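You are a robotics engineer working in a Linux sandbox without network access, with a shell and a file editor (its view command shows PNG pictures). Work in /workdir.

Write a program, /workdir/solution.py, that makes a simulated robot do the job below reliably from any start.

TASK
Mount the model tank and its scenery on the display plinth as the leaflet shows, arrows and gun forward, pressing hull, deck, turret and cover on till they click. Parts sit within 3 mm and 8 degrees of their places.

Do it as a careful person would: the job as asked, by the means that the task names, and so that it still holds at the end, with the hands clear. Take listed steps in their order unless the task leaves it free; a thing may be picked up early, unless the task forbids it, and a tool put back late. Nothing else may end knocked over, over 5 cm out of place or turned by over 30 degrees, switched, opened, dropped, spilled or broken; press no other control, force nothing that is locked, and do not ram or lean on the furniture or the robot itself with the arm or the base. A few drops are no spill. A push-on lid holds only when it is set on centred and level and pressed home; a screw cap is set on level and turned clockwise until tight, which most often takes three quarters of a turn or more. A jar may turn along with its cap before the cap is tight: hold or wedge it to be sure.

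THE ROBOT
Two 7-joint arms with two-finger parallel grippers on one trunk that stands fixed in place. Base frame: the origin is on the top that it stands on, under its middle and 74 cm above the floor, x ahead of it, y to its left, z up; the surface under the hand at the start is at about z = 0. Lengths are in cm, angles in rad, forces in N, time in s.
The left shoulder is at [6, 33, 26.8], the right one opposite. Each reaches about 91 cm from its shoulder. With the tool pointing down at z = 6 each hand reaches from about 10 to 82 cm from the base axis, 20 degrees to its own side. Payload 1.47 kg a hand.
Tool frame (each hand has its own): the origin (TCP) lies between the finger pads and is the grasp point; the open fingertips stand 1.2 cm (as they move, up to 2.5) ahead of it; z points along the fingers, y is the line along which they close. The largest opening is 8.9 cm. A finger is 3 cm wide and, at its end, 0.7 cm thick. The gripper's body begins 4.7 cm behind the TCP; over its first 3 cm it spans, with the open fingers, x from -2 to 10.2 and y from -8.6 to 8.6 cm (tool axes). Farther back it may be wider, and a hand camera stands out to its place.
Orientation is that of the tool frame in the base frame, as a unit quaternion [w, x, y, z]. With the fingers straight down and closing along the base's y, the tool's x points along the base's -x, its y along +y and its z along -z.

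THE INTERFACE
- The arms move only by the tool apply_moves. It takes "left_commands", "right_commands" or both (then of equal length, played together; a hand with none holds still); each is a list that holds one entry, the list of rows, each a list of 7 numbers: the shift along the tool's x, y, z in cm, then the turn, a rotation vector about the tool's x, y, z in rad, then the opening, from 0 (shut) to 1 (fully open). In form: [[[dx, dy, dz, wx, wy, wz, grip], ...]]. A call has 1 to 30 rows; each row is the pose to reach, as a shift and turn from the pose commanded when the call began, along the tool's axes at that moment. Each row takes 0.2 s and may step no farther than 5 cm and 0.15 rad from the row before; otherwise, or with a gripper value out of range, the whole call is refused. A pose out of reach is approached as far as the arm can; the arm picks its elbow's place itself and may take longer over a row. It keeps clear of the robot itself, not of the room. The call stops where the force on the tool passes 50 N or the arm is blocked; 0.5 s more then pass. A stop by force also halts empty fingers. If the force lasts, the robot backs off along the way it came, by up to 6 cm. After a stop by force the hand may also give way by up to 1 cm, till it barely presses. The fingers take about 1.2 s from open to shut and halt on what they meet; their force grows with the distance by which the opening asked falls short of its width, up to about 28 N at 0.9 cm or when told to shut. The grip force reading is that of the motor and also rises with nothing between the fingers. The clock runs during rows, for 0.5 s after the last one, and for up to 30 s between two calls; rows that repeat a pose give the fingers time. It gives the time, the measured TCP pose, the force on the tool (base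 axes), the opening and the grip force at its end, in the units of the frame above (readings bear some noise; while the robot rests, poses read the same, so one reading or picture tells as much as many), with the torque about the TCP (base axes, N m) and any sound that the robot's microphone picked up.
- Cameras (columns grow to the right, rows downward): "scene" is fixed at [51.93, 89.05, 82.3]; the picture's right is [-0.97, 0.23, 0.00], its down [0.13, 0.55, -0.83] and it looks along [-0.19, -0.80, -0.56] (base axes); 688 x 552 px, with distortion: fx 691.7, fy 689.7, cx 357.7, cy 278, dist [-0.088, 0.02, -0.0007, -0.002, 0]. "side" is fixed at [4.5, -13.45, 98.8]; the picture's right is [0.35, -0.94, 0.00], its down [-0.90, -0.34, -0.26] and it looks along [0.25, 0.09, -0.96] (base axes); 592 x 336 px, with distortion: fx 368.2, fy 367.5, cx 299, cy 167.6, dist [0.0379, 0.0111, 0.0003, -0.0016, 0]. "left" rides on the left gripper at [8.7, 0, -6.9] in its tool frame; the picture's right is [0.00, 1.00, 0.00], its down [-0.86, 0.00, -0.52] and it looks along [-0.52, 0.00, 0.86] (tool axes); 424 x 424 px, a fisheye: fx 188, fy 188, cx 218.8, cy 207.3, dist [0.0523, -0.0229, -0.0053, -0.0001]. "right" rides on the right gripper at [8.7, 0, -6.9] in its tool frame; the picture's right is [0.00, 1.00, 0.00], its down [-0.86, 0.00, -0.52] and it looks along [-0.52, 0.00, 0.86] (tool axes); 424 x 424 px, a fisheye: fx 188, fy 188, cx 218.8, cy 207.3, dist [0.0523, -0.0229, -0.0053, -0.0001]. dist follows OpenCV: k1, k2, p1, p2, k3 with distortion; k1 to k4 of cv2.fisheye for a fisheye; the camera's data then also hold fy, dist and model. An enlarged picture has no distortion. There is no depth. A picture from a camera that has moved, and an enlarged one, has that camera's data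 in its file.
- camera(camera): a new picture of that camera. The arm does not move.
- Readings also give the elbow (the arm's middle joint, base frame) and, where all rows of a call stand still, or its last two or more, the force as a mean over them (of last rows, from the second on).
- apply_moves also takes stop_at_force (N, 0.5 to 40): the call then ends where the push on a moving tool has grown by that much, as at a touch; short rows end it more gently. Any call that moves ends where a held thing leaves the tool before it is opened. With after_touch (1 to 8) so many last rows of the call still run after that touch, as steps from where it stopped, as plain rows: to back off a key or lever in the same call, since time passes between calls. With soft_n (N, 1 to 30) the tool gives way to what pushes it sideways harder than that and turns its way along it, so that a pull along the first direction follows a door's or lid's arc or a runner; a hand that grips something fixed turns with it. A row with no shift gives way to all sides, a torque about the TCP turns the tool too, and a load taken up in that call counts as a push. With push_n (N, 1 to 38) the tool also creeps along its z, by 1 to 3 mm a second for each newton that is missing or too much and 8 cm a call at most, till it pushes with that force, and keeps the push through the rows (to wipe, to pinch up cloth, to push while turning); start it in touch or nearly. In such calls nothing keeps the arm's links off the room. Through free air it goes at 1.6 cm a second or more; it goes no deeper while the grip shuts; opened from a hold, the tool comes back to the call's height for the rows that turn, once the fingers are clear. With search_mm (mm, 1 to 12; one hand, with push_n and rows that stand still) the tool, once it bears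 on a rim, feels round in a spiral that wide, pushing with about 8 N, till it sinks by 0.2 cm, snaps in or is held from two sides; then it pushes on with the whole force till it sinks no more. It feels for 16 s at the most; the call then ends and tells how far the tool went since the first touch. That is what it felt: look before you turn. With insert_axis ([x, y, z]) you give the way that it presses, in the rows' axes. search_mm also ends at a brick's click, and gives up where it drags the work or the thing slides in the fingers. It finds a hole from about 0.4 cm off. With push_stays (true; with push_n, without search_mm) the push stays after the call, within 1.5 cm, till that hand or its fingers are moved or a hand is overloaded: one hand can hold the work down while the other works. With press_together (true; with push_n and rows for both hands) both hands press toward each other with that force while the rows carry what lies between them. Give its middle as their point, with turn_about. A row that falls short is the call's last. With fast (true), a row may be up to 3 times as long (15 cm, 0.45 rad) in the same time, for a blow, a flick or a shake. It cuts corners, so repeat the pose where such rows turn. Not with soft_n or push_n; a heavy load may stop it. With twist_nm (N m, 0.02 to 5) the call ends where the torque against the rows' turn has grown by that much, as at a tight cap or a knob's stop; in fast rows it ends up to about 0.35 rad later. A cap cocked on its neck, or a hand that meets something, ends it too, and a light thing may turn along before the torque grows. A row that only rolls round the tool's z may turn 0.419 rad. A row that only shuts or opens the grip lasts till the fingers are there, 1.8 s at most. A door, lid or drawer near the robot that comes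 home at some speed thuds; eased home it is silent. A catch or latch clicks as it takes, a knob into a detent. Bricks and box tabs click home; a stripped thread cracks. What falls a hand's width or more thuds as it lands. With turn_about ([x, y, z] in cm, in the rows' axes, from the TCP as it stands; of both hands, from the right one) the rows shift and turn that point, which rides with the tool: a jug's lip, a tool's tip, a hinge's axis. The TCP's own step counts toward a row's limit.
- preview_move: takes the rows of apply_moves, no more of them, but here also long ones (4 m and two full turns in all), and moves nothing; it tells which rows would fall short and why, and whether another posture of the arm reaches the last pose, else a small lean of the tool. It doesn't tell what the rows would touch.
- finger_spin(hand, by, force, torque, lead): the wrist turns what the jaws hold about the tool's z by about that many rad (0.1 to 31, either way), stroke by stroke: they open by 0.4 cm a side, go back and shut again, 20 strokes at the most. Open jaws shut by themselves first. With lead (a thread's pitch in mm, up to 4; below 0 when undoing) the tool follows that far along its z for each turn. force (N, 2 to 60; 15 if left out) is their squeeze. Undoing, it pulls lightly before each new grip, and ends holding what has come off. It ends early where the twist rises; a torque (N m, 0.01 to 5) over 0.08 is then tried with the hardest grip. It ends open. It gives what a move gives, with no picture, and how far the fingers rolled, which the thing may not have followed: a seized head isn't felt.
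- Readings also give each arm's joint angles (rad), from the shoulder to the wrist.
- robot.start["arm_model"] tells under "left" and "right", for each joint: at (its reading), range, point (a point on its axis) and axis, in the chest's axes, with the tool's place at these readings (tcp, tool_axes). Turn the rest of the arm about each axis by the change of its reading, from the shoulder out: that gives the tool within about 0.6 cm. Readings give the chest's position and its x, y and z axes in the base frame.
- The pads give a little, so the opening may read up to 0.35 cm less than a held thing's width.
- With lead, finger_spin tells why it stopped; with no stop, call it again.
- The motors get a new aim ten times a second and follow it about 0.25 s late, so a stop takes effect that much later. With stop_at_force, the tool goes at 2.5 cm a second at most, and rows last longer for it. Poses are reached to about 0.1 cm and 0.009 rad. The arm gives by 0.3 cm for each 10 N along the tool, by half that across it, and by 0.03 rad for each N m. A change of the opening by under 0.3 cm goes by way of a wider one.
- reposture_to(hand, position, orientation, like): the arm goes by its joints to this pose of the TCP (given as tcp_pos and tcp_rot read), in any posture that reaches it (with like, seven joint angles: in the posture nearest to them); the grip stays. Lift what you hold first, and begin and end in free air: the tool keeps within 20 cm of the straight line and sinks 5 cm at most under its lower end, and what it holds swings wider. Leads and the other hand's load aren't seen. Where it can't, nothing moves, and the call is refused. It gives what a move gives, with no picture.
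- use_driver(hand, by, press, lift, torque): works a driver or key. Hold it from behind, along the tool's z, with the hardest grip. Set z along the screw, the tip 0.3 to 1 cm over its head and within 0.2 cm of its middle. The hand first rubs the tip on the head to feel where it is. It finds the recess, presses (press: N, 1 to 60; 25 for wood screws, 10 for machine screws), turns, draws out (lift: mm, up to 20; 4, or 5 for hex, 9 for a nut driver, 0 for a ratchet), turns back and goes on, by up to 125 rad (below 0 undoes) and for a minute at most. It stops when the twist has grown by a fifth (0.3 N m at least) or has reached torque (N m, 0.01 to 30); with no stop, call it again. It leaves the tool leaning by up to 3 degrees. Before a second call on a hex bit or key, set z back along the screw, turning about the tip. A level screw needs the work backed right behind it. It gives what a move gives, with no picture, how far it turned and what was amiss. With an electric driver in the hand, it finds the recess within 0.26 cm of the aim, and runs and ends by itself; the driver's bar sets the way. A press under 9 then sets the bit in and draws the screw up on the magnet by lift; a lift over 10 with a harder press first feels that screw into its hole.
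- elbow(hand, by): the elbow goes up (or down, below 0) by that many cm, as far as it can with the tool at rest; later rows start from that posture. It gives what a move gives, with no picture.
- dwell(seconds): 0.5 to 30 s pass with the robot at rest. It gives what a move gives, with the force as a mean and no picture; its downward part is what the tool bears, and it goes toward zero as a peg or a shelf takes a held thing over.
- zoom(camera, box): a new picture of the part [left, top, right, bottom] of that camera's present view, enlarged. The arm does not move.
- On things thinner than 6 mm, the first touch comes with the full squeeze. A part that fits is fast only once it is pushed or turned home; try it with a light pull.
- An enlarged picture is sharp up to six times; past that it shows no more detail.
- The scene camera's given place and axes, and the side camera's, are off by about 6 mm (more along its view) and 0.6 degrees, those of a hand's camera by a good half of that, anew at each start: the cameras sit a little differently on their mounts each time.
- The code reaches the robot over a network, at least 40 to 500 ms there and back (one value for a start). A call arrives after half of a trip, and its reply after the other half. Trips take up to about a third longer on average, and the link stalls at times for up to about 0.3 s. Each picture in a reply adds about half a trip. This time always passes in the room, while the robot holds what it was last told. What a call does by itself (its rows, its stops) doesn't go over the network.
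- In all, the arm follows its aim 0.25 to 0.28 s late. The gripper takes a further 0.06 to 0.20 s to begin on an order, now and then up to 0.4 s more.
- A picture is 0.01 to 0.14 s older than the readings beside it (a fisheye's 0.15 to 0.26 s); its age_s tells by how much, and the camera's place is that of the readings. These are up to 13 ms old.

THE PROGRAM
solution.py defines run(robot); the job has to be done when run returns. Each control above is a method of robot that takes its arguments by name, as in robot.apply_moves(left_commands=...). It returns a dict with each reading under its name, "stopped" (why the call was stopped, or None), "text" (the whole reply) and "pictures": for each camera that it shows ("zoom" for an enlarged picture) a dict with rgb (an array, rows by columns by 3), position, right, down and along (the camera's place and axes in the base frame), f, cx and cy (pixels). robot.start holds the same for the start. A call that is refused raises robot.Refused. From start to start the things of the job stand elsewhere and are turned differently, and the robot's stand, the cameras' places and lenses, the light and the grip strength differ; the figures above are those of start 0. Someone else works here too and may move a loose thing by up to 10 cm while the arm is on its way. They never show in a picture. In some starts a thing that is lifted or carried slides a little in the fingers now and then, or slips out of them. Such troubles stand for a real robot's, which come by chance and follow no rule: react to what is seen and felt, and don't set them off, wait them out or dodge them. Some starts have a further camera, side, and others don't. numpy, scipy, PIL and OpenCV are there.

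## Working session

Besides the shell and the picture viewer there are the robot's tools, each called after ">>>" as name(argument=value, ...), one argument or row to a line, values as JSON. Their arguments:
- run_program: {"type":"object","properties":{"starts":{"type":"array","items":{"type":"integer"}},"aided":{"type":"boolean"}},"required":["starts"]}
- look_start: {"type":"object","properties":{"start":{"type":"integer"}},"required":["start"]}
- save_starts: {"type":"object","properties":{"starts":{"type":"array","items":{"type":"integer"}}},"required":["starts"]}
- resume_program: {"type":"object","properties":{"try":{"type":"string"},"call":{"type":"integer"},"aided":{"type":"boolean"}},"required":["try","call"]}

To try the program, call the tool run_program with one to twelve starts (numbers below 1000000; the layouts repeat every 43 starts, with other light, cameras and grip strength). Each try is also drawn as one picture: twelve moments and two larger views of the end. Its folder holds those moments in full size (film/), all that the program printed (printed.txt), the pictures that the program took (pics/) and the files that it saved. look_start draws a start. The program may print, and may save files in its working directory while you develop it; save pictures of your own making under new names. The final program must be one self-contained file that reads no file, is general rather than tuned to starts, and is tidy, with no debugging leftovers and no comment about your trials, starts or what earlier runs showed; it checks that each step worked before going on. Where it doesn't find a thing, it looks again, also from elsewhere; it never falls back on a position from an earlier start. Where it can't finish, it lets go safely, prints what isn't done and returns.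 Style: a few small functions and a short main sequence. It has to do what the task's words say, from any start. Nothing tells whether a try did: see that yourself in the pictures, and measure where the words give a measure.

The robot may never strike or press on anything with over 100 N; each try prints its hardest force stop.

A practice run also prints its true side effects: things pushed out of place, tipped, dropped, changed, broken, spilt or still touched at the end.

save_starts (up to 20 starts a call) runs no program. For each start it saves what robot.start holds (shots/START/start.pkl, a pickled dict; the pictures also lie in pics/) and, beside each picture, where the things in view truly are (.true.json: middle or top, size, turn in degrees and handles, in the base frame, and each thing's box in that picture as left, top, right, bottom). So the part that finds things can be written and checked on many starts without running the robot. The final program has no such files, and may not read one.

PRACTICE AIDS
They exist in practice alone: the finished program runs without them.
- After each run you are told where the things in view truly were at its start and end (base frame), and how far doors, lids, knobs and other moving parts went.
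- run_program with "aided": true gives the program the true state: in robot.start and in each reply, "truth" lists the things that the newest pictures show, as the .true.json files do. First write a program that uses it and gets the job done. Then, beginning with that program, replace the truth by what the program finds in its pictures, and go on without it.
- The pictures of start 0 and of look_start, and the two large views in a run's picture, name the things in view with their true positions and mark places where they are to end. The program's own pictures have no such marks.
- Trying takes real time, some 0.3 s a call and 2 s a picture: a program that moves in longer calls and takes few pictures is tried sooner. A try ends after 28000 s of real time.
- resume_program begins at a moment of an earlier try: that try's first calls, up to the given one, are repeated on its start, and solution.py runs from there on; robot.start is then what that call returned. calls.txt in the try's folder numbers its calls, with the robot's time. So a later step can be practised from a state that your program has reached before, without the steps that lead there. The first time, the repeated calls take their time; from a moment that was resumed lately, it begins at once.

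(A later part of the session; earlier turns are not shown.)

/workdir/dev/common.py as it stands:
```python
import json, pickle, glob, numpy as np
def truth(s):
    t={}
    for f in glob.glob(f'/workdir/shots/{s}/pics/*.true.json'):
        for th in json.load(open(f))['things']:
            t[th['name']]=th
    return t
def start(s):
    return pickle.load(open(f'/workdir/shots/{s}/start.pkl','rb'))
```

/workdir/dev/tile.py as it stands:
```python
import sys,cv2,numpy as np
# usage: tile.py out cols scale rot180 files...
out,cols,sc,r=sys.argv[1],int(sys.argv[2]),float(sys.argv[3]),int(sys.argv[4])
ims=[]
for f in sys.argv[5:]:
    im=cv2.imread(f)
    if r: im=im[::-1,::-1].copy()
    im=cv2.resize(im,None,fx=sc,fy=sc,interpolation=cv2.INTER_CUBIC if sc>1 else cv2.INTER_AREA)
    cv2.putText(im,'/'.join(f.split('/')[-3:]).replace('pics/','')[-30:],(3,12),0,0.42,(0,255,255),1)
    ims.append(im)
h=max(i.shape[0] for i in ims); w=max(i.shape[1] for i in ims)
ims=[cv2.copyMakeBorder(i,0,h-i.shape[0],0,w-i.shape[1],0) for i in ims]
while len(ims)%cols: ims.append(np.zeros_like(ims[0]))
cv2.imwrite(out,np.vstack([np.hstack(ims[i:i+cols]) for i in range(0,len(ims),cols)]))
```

View /workdir/start0/pics/000_scene.png

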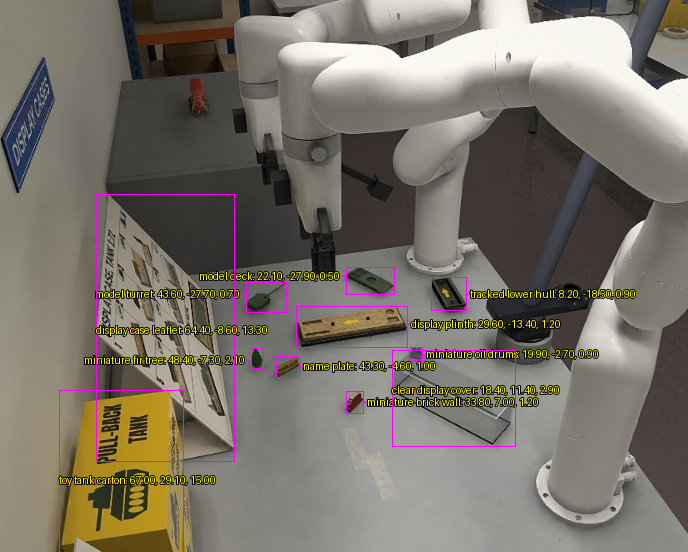

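View /workdir/dev/lay1.png

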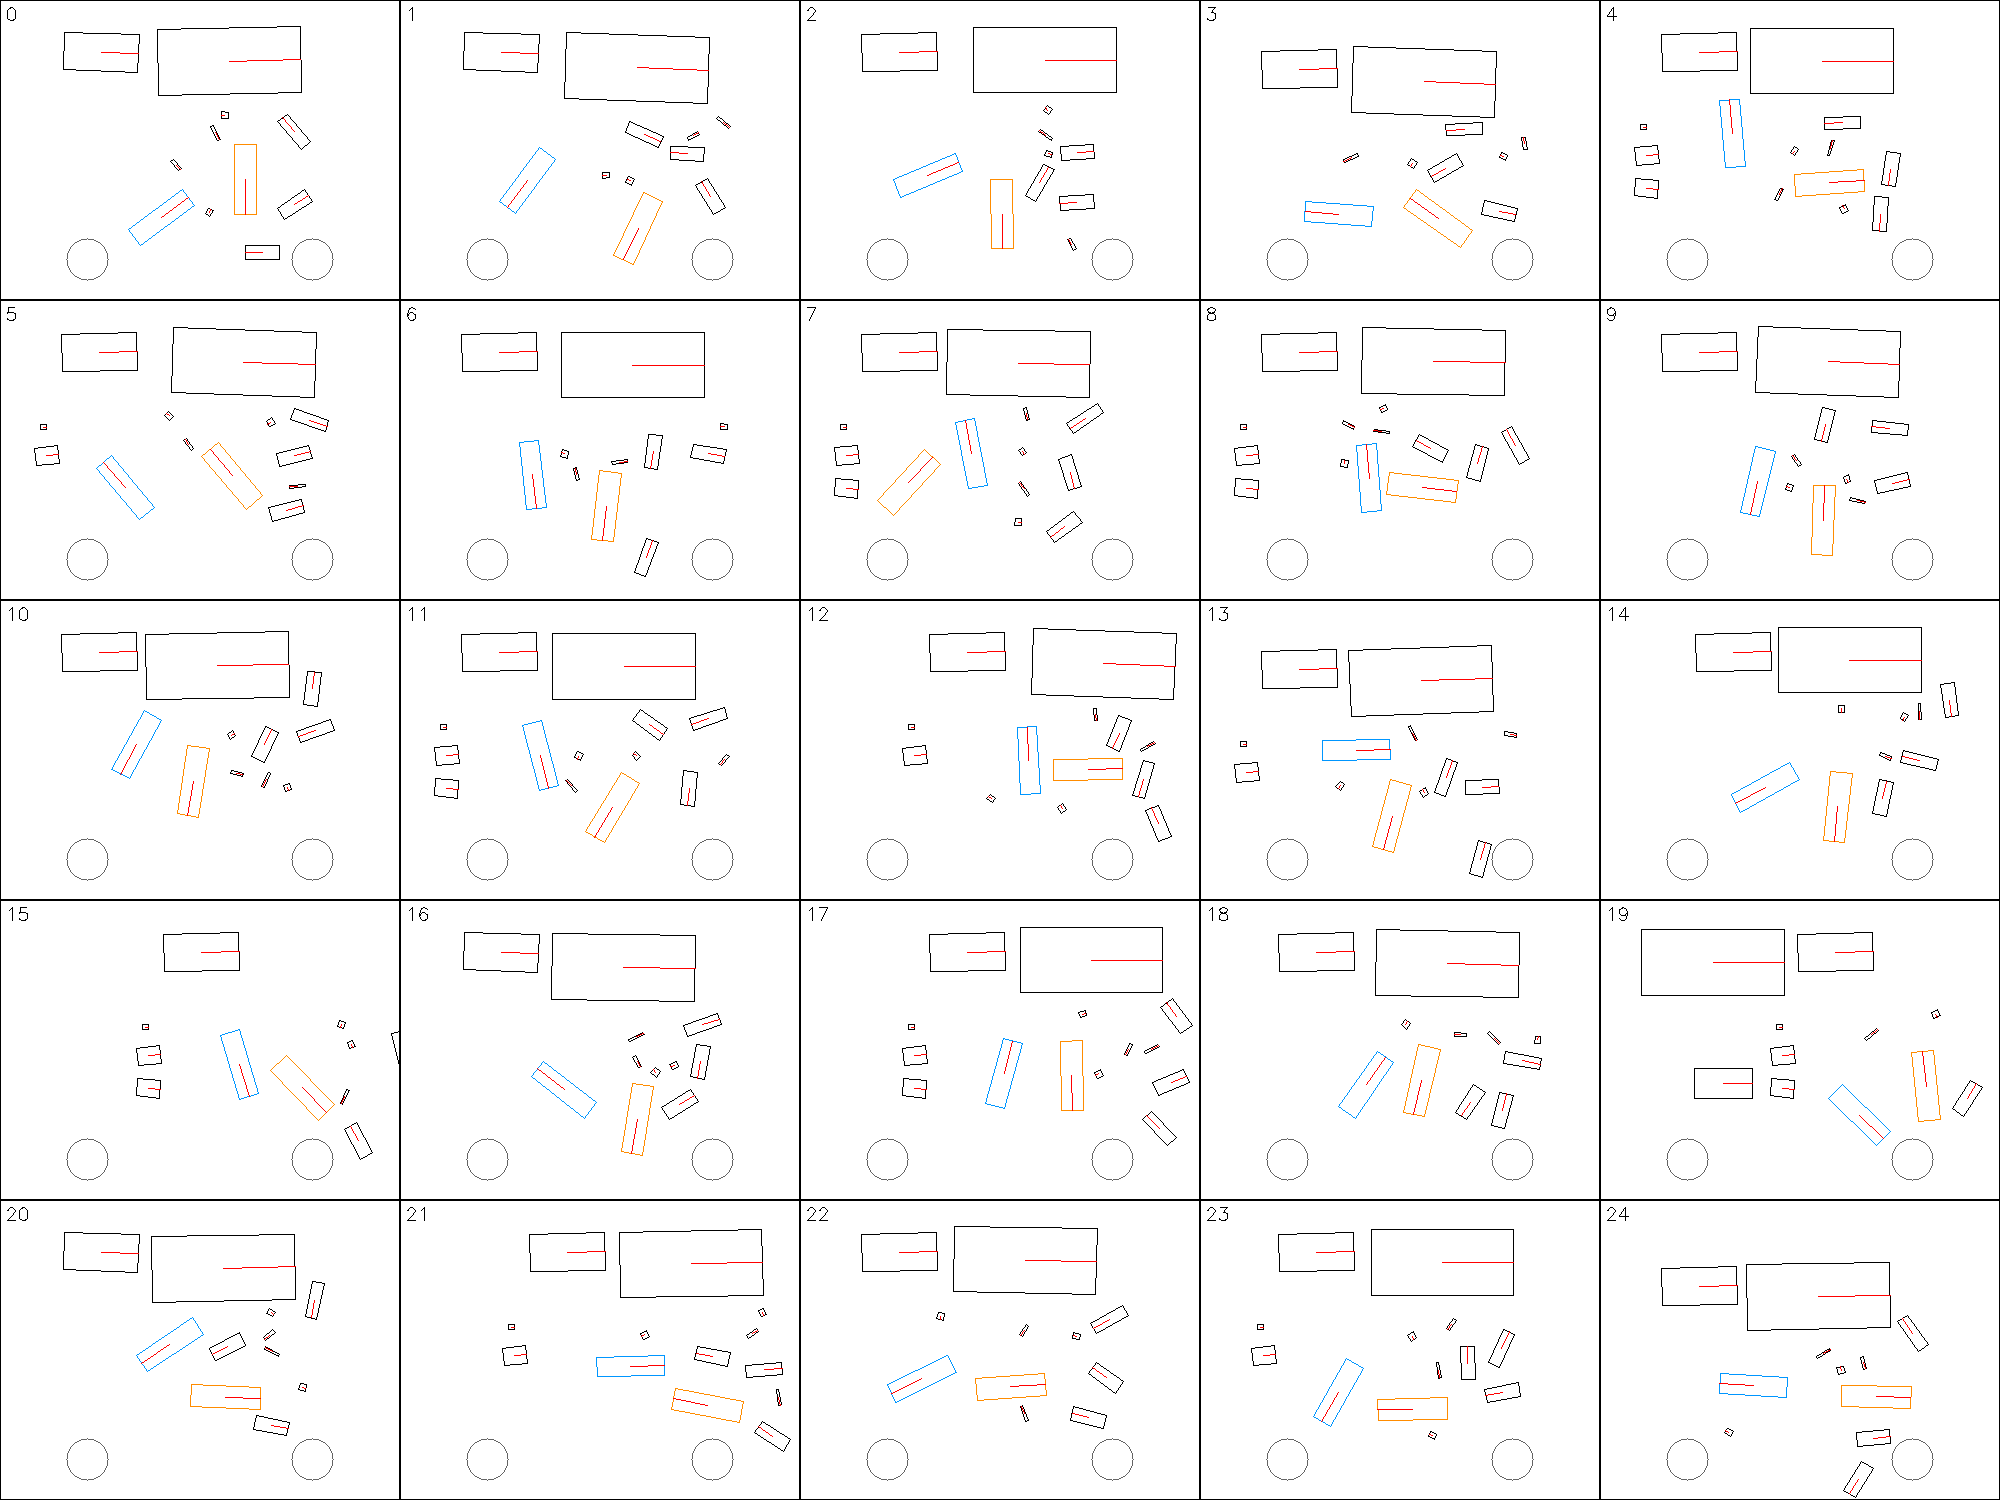

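View /workdir/dev/lay2.png

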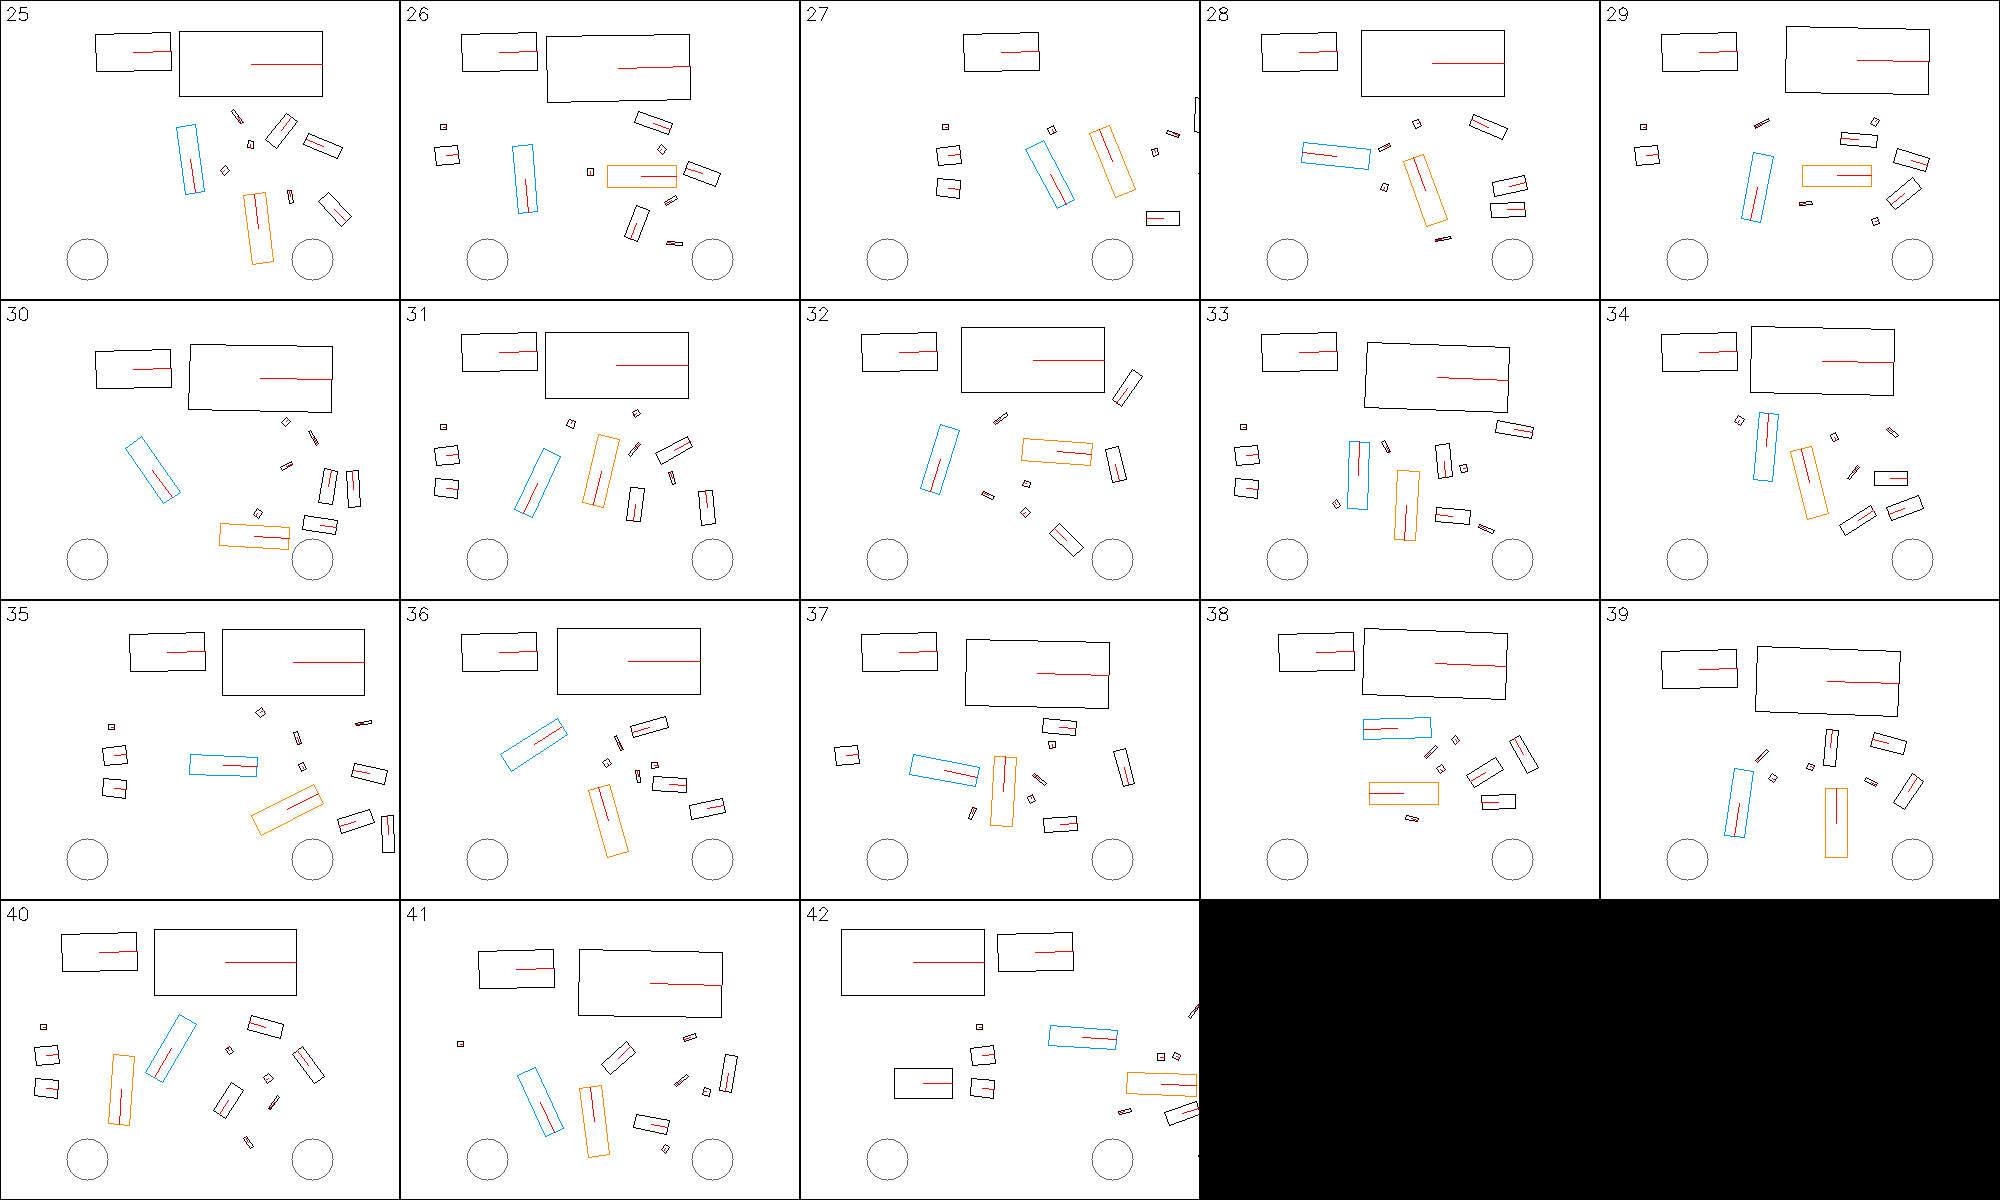

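```bash
cd /workdir; sed -n 66,200p runs/009_start8/solution.py; python3 dev/tile.py dev/t.png 8 0.58 0 runs/009_start8/pics/*zoom.png; python3 dev/tile.py dev/t2.png 4 1.1 0 shots/{0,3,8,12,15,24,30,35}/pics/*right.png; python3 -c "
import pickle
s=pickle.load(open('/workdir/shots/0/start.pkl','rb'))
print(s.keys()); print(s['arm_model']); print({k:v for k,v in s['pictures']['right'].items() if k!='rgb'})"
```

```text
    return R.apply(np.array([[i,j,k] for i in(-.5,.5) for j in (-.5,.5) for k in (-.5,.5)])*th['size'])+th['centre']
def tip(w): return -3.004+np.sqrt(30.25-(w/2-.9)**2)
def run(robot):
    L=Arm(robot,'left'); R=Arm(robot,'right')
    T={t['name']:t for t in robot.start['truth']}
    def upd(o):
        for t in o.get('truth') or []: T[t['name']]=t
    L.jump([20,60,35],down(1+np.pi))
    pics=[]
    def rep(tag,o,z0): print('  ',tag,'dz %.2f'%(R.p[2]-z0),o['right_force'],o['right_torque'],o['right_width'],o['stopped'],[ (k,o[k]) for k in o if not(k.startswith('left') or k.startswith('right_') or k.startswith('right joints') or k.startswith('chest') or k in('text','stopped','time_s','pictures','truth'))])
    for n,dx,zt,w,tx,ty,tz,ta,click in [('miniature brick wall',0,.7,.7,-7.2,1.7,1.4,0,0),('name plate',0,.7,.5,-6.9,-1.8,1.4,0,0),('miniature oil drums',0,.7,.85,8,-1.3,1.4,0,0),('miniature fir tree',0,.6,1.9,8.1,1.3,1.4,np.pi/2,0),
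        ('tracked lower hull',0.08,.6,4.1,.85,0,1.8,0,1),('model deck',0,.33,4.05,.85,0,3.27,0,1),('model turret',3.0,.45,3.4,.63,0,3.9,0,1),('clear display cover',0,3,5.8,0,0,1,0,1)]:
        th=T[n]; yaw=np.radians(th['yaw']); c=np.array([*th['centre'][:2],0])+dx*np.array([np.cos(yaw),np.sin(yaw),0])
        P=T['display plinth']; py=np.radians(P['yaw']); 
        t=np.array([*P['centre'][:2],0])+Rot.from_euler('z',py).apply([tx,ty,tz]); py+=ta
        if np.cos(yaw)>0: 
            yaw+=np.pi
            if click: py+=np.pi
        R.jump(c+[0,0,18],down(yaw)); R.go(g=min(1,(w+1.6)/8.9))
        g=c+[0,0,zt+tip(w)]
        R.go(g,down(yaw),step=2,hold=1); R.go(g,down(yaw))
        o=R.go(g=0); print(n,o['right_width'],o['right_finger_force'],o['right_force'],R.p-g)
        R.go(c+[0,0,18],step=2)
        h=max(th['size'][0]/2,2.5)
        def shot(tag,hh=h):
            z=R.zoom(R.p+R.R.apply([[-hh,0,2],[hh,0,1],[0,2.5,1],[0,-2.5,1]]),8); upd(z); pics.append(dict(z,name=n,tag=tag)); print('  ',tag,T[n]['centre'],T[n]['yaw'],T[n]['tilt'],T[n]['foot_top_z'],R.p)
        shot('held')
        R.jump([t[0],t[1],18],down(py))
        g=t+[0,0,zt+tip(w)]
        R.go(g+[0,0,6 if 'cover' in n else 2.5],down(py),step=2,hold=1); shot('high')
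        R.go(g+[0,0,1.1],down(py),step=1); R.go(g+[0,0,1.0],down(py)); shot('hover')
        o=R.go(g-[0,0,.4],down(py),step=.07,stop_at_force=3); rep('touch',o,g[2])
        if not click and R.p[2]-g[2]>.2:
            o=R.go(push_n=6,search_mm=3,hold=3); rep('search',o,g[2]); print(o['text'])
        if click:
            for f in (6,10,15,20,28):
                o=R.go(push_n=f,hold=5); rep('push%d'%f,o,g[2])
                if 'lick' in o['text']: print(o['text'][:300]); break
            else:
                o=R.go(push_n=25,search_mm=3,hold=3); rep('search',o,g[2]); print(o['text'])
        shot('in')
        R.go(g=min(1,(w+.8)/8.9)); R.go(R.p+[0,0,4]); shot('after',h+2); R.go([t[0],t[1],18])
    pickle.dump(pics,open('asm.pkl','wb'))
dict_keys(['stopped', 'text', 'time_s', 'left_tcp_pos', 'left_tcp_rot', 'left_force', 'left_torque', 'left_width', 'left_finger_force', 'left_joint angles', 'left_elbow', 'right_tcp_pos', 'right_tcp_rot', 'right_force', 'right_torque', 'right_width', 'right_finger_force', 'right_joint angles', 'right_elbow', 'chest position', 'chest axes', 'pictures', 'arm_model'])
{'left': {'at': [0.69831, -0.19809, -0.01326, 2.00137, -0.00262, 1.33832, -2.45568], 'range': [[-3.05433, 3.05433], [-2.02458, 2.05949], [-3.05433, 3.05433], [-0.05236, 3.15905], [-3.05433, 3.05433], [-1.65806, 3.10669], [-3.05433, 3.05433]], 'point': [[6.0, 33.0, 0.0], [6.0, 33.0, 0.0], [1.58, 36.71, 28.73], [5.57, 33.45, 29.76], [32.75, 11.22, 29.42], [32.75, 11.22, 29.42], [38.63, 6.41, 19.72]], 'axis': [[0.0, 0.0, -1.0], [0.643, 0.7659, 0.0], [0.1508, -0.1266, -0.9804], [0.633, 0.7741, -0.0026], [-0.7529, 0.6165, 0.2304], [0.6335, 0.7738, 0.0], [0.0, 0.0, 1.0]], 'slides': [False, False, False, False, False, False, False], 'tcp': [38.63, 6.41, 4.74], 'tool_axes': [[-1.0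, 0.0002, 0.0], [0.0002, 1.0, 0.0], [0.0, 0.0, -1.0]]}, 'right': {'at': [-0.94021, -0.61383, 0.73356, 2.34817, 0.41242, 1.29922, 2.7194], 'range': [[-3.05433, 3.05433], [-2.02458, 2.05949], [-3.05433, 3.05433], [-0.05236, 3.15905], [-3.05433, 3.05433], [-1.65806, 3.10669], [-3.05433, 3.05433]], 'point': [[6.0, -33.0, 0.0], [6.0, -33.0, 0.0], [-3.95, -19.37, 23.95], [0.77, -19.87, 26.2], [33.88, -31.33, 23.85], [33.88, -31.33, 23.85], [40.81, -34.44, 14.15]], 'axis': [[0.0, 0.0, 1.0], [0.8077, 0.5896, 0.0], [-0.3397, 0.4653, 0.8174], [0.2773, 0.88, -0.3857], [0.8788, -0.3945, -0.2684], [0.4097, 0.9122, 0.0005], [0.0002, 0.0005, -1.0]], 'slides': [False, False, False, False, False, False, False], 'tcp': [40.81, -34.44, -0.83], 'tool_axes': [[-1.0, -0.0001, -0.0002], [-0.0001, 1.0, 0.0005], [0.0002, 0.0005, -1.0]]}}
{'position': array([ 32.08, -34.49,  32.88]), 'right': array([-9.0e-04,  1.0e+00,  2.7e-03]), 'down': array([ 8.559e-01, -6.000e-04,  5.171e-01]), 'along': array([ 0.5171,  0.0027, -0.8559]), 'f': 188.0, 'cx': 218.8, 'cy': 207.3, 'fy': 188.0, 'dist': array([ 0.0523, -0.0229, -0.0053, -0.0001]), 'model': 'fisheye', 'age_s': 0.198}
```

View /workdir/dev/t.png

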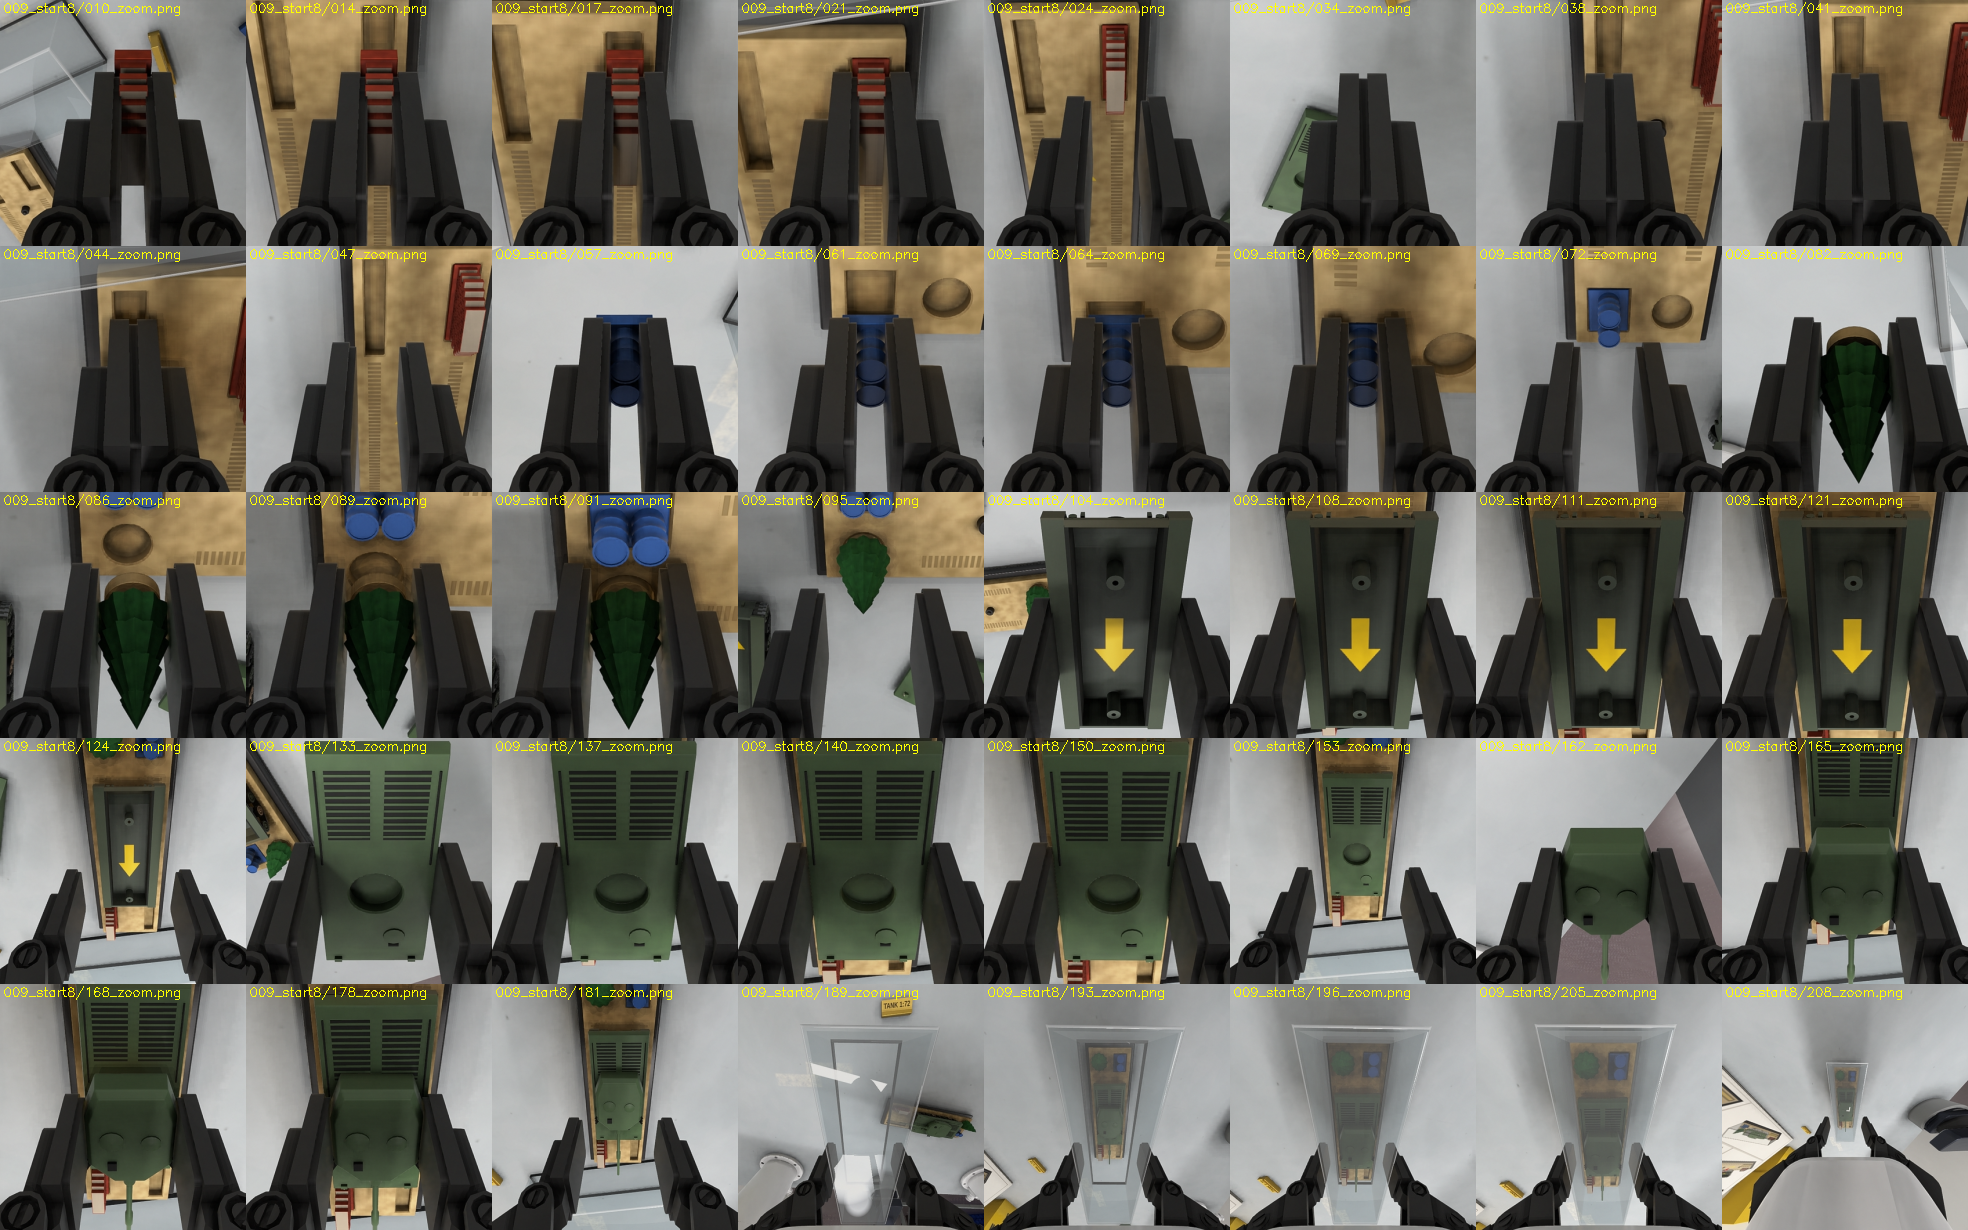

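View /workdir/dev/t2.png

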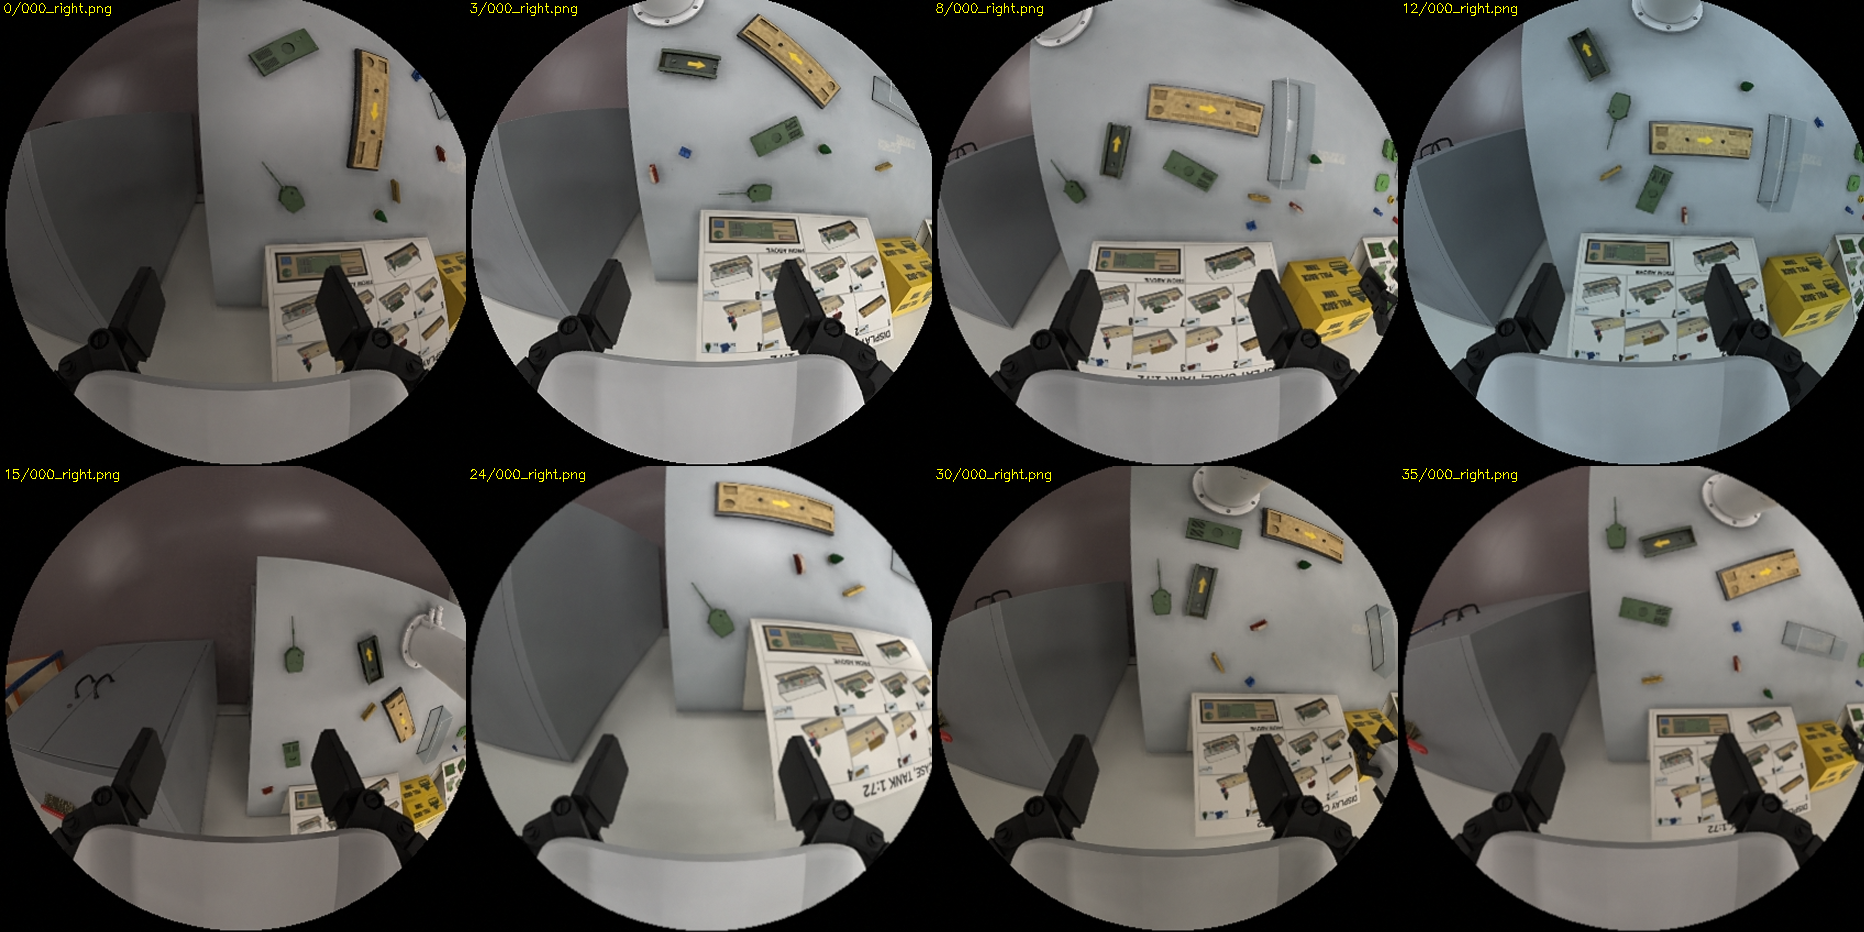

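```bash
cd /workdir; df -h . | tail -1; python3 - <<'E'
import sys; sys.path.insert(0,'dev')
from common import *
print({tuple(start(s)['right_tcp_rot']) for s in range(43)},{tuple(start(s)['left_tcp_rot']) for s in range(43)})
print({truth(s)['display plinth']['centre'][2] for s in range(43)})
print(truth(3)['model turret'])
print(np.array([start(s)['right_joint angles']+start(s)['left_joint angles'] for s in range(0,43,3)]).round(1))
import pickle
a=pickle.load(open('runs/009_start8/asm.pkl','rb'))
print([t for t in a[-4]['truth'] if 'plate' in t['name']], a[3]['quat'], {k:v for k,v in a[3].items() if k not in('rgb','truth')})
E
```

```text
/dev/vda        252G  1.8G   80G   3% /
{(0.0, 0.0, 1.0, 0.0), (0.0, 0.001, 1.0, 0.0), (0.001, 0.0, 1.0, 0.0), (0.001, -0.001, 1.0, 0.001), (0.001, 0.0, 1.0, -0.001), (-0.001, 0.0, 1.0, 0.001), (0.001, 0.001, 1.0, 0.0)} {(0.0, 0.0, 1.0, 0.0), (0.001, 0.001, 1.0, -0.002)}
{1.2}
{'name': 'model turret', 'centre': [44.3, -18.9, 0.7], 'size': [10.7, 3.5, 1.4], 'yaw': 92.0, 'tilt': 0, 'foot_top_z': [0.0, 1.5], 'box': [90, 167, 127, 184]}
[[-0.9 -0.6  0.7  2.3  0.4  1.3  2.7  0.7 -0.2 -0.   2.  -0.   1.3 -2.5]
 [ 1.3 -0.8 -0.7  2.3 -0.5  1.6 -2.4  0.8 -0.3 -0.2  2.  -0.   1.4 -2.5]
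 [-1.1 -0.4  0.7  2.1  0.3  1.4  2.7  0.4  0.1  0.3  1.8 -0.   1.2 -2.4]
 [ 1.  -0.7 -0.4  2.2 -0.3  1.6 -2.4  0.5  0.   0.1  1.9 -0.   1.2 -2.5]
 [-0.9 -0.7  0.5  2.3  0.3  1.5  2.7  0.5  0.2  0.2  1.5 -0.   1.4 -2.4]
 [-1.5 -0.3 -0.   2.1 -0.   1.3  1.6  0.8  0.1  0.1  1.7 -0.   1.4 -2.3]
 [-1.2 -0.4  0.8  2.   0.3  1.4  2.6  0.4  0.1  0.3  1.6 -0.   1.4 -2.4]
 [-1.6 -0.3  0.   2.   0.   1.4  1.6  0.5  0.2  0.2  1.6 -0.   1.4 -2.4]
 [ 1.2 -0.5 -1.   2.1 -0.4  1.4 -2.8  0.6 -0.1  0.1  2.   0.   1.3 -2.4]
 [-1.5 -0.3 -0.   2.1 -0.   1.3  1.6  0.5  0.2  0.3  1.5 -0.1  1.5 -2.4]
 [-0.9 -0.7  0.3  2.3  0.2  1.5  2.6  0.6  0.3  0.2  1.7 -0.1  1.2 -2.3]
 [ 1.9 -0.6 -1.5  1.9 -0.6  1.3 -2.6  0.7 -0.2 -0.2  2.1 -0.1  1.3 -2.7]
 [ 1.3 -0.7 -0.8  2.2 -0.5  1.5 -2.4  0.5 -0.   0.1  2.   0.   1.2 -2.6]
 [ 1.4 -0.4 -1.2  2.1 -0.4  1.3 -2.8  0.7 -0.2 -0.   2.  -0.   1.4 -2.5]
 [-1.4 -0.3 -0.1  2.2 -0.   1.3  1.6  0.6  0.3  0.1  1.6 -0.   1.2 -2.4]]
[{'name': 'name plate', 'centre': [45.3, 5.3, 0.4], 'size': [4.6, 0.8, 1.9], 'yaw': 99.0, 'tilt': 96, 'foot_top_z': [-0.1, 0.9]}] [0.0, 0.7483435685650611, 0.6633045266826678, -0.0030013779487903522] {'position': array([30.85,  9.39, 11.28]), 'right': array([ 0.9928, -0.1201, -0.0022]), 'down': array([-0.1016, -0.8486,  0.5191]), 'along': array([-0.0642, -0.5152, -0.8547]), 'f': 748.8, 'cx': 217.6, 'cy': 21.9, 'age_s': 0.218, 'tcp': array([29.73,  0.71,  4.38]), 'quat': [0.0, 0.7483435685650611, 0.6633045266826678, -0.0030013779487903522], 'q': array([ 0.901,  0.162,  0.056,  2.456, -0.016,  0.529, -0.482]), 'hand': 'right', 'width': 0.71, 'name': 'miniature brick wall', 'tag': 'in'}
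```

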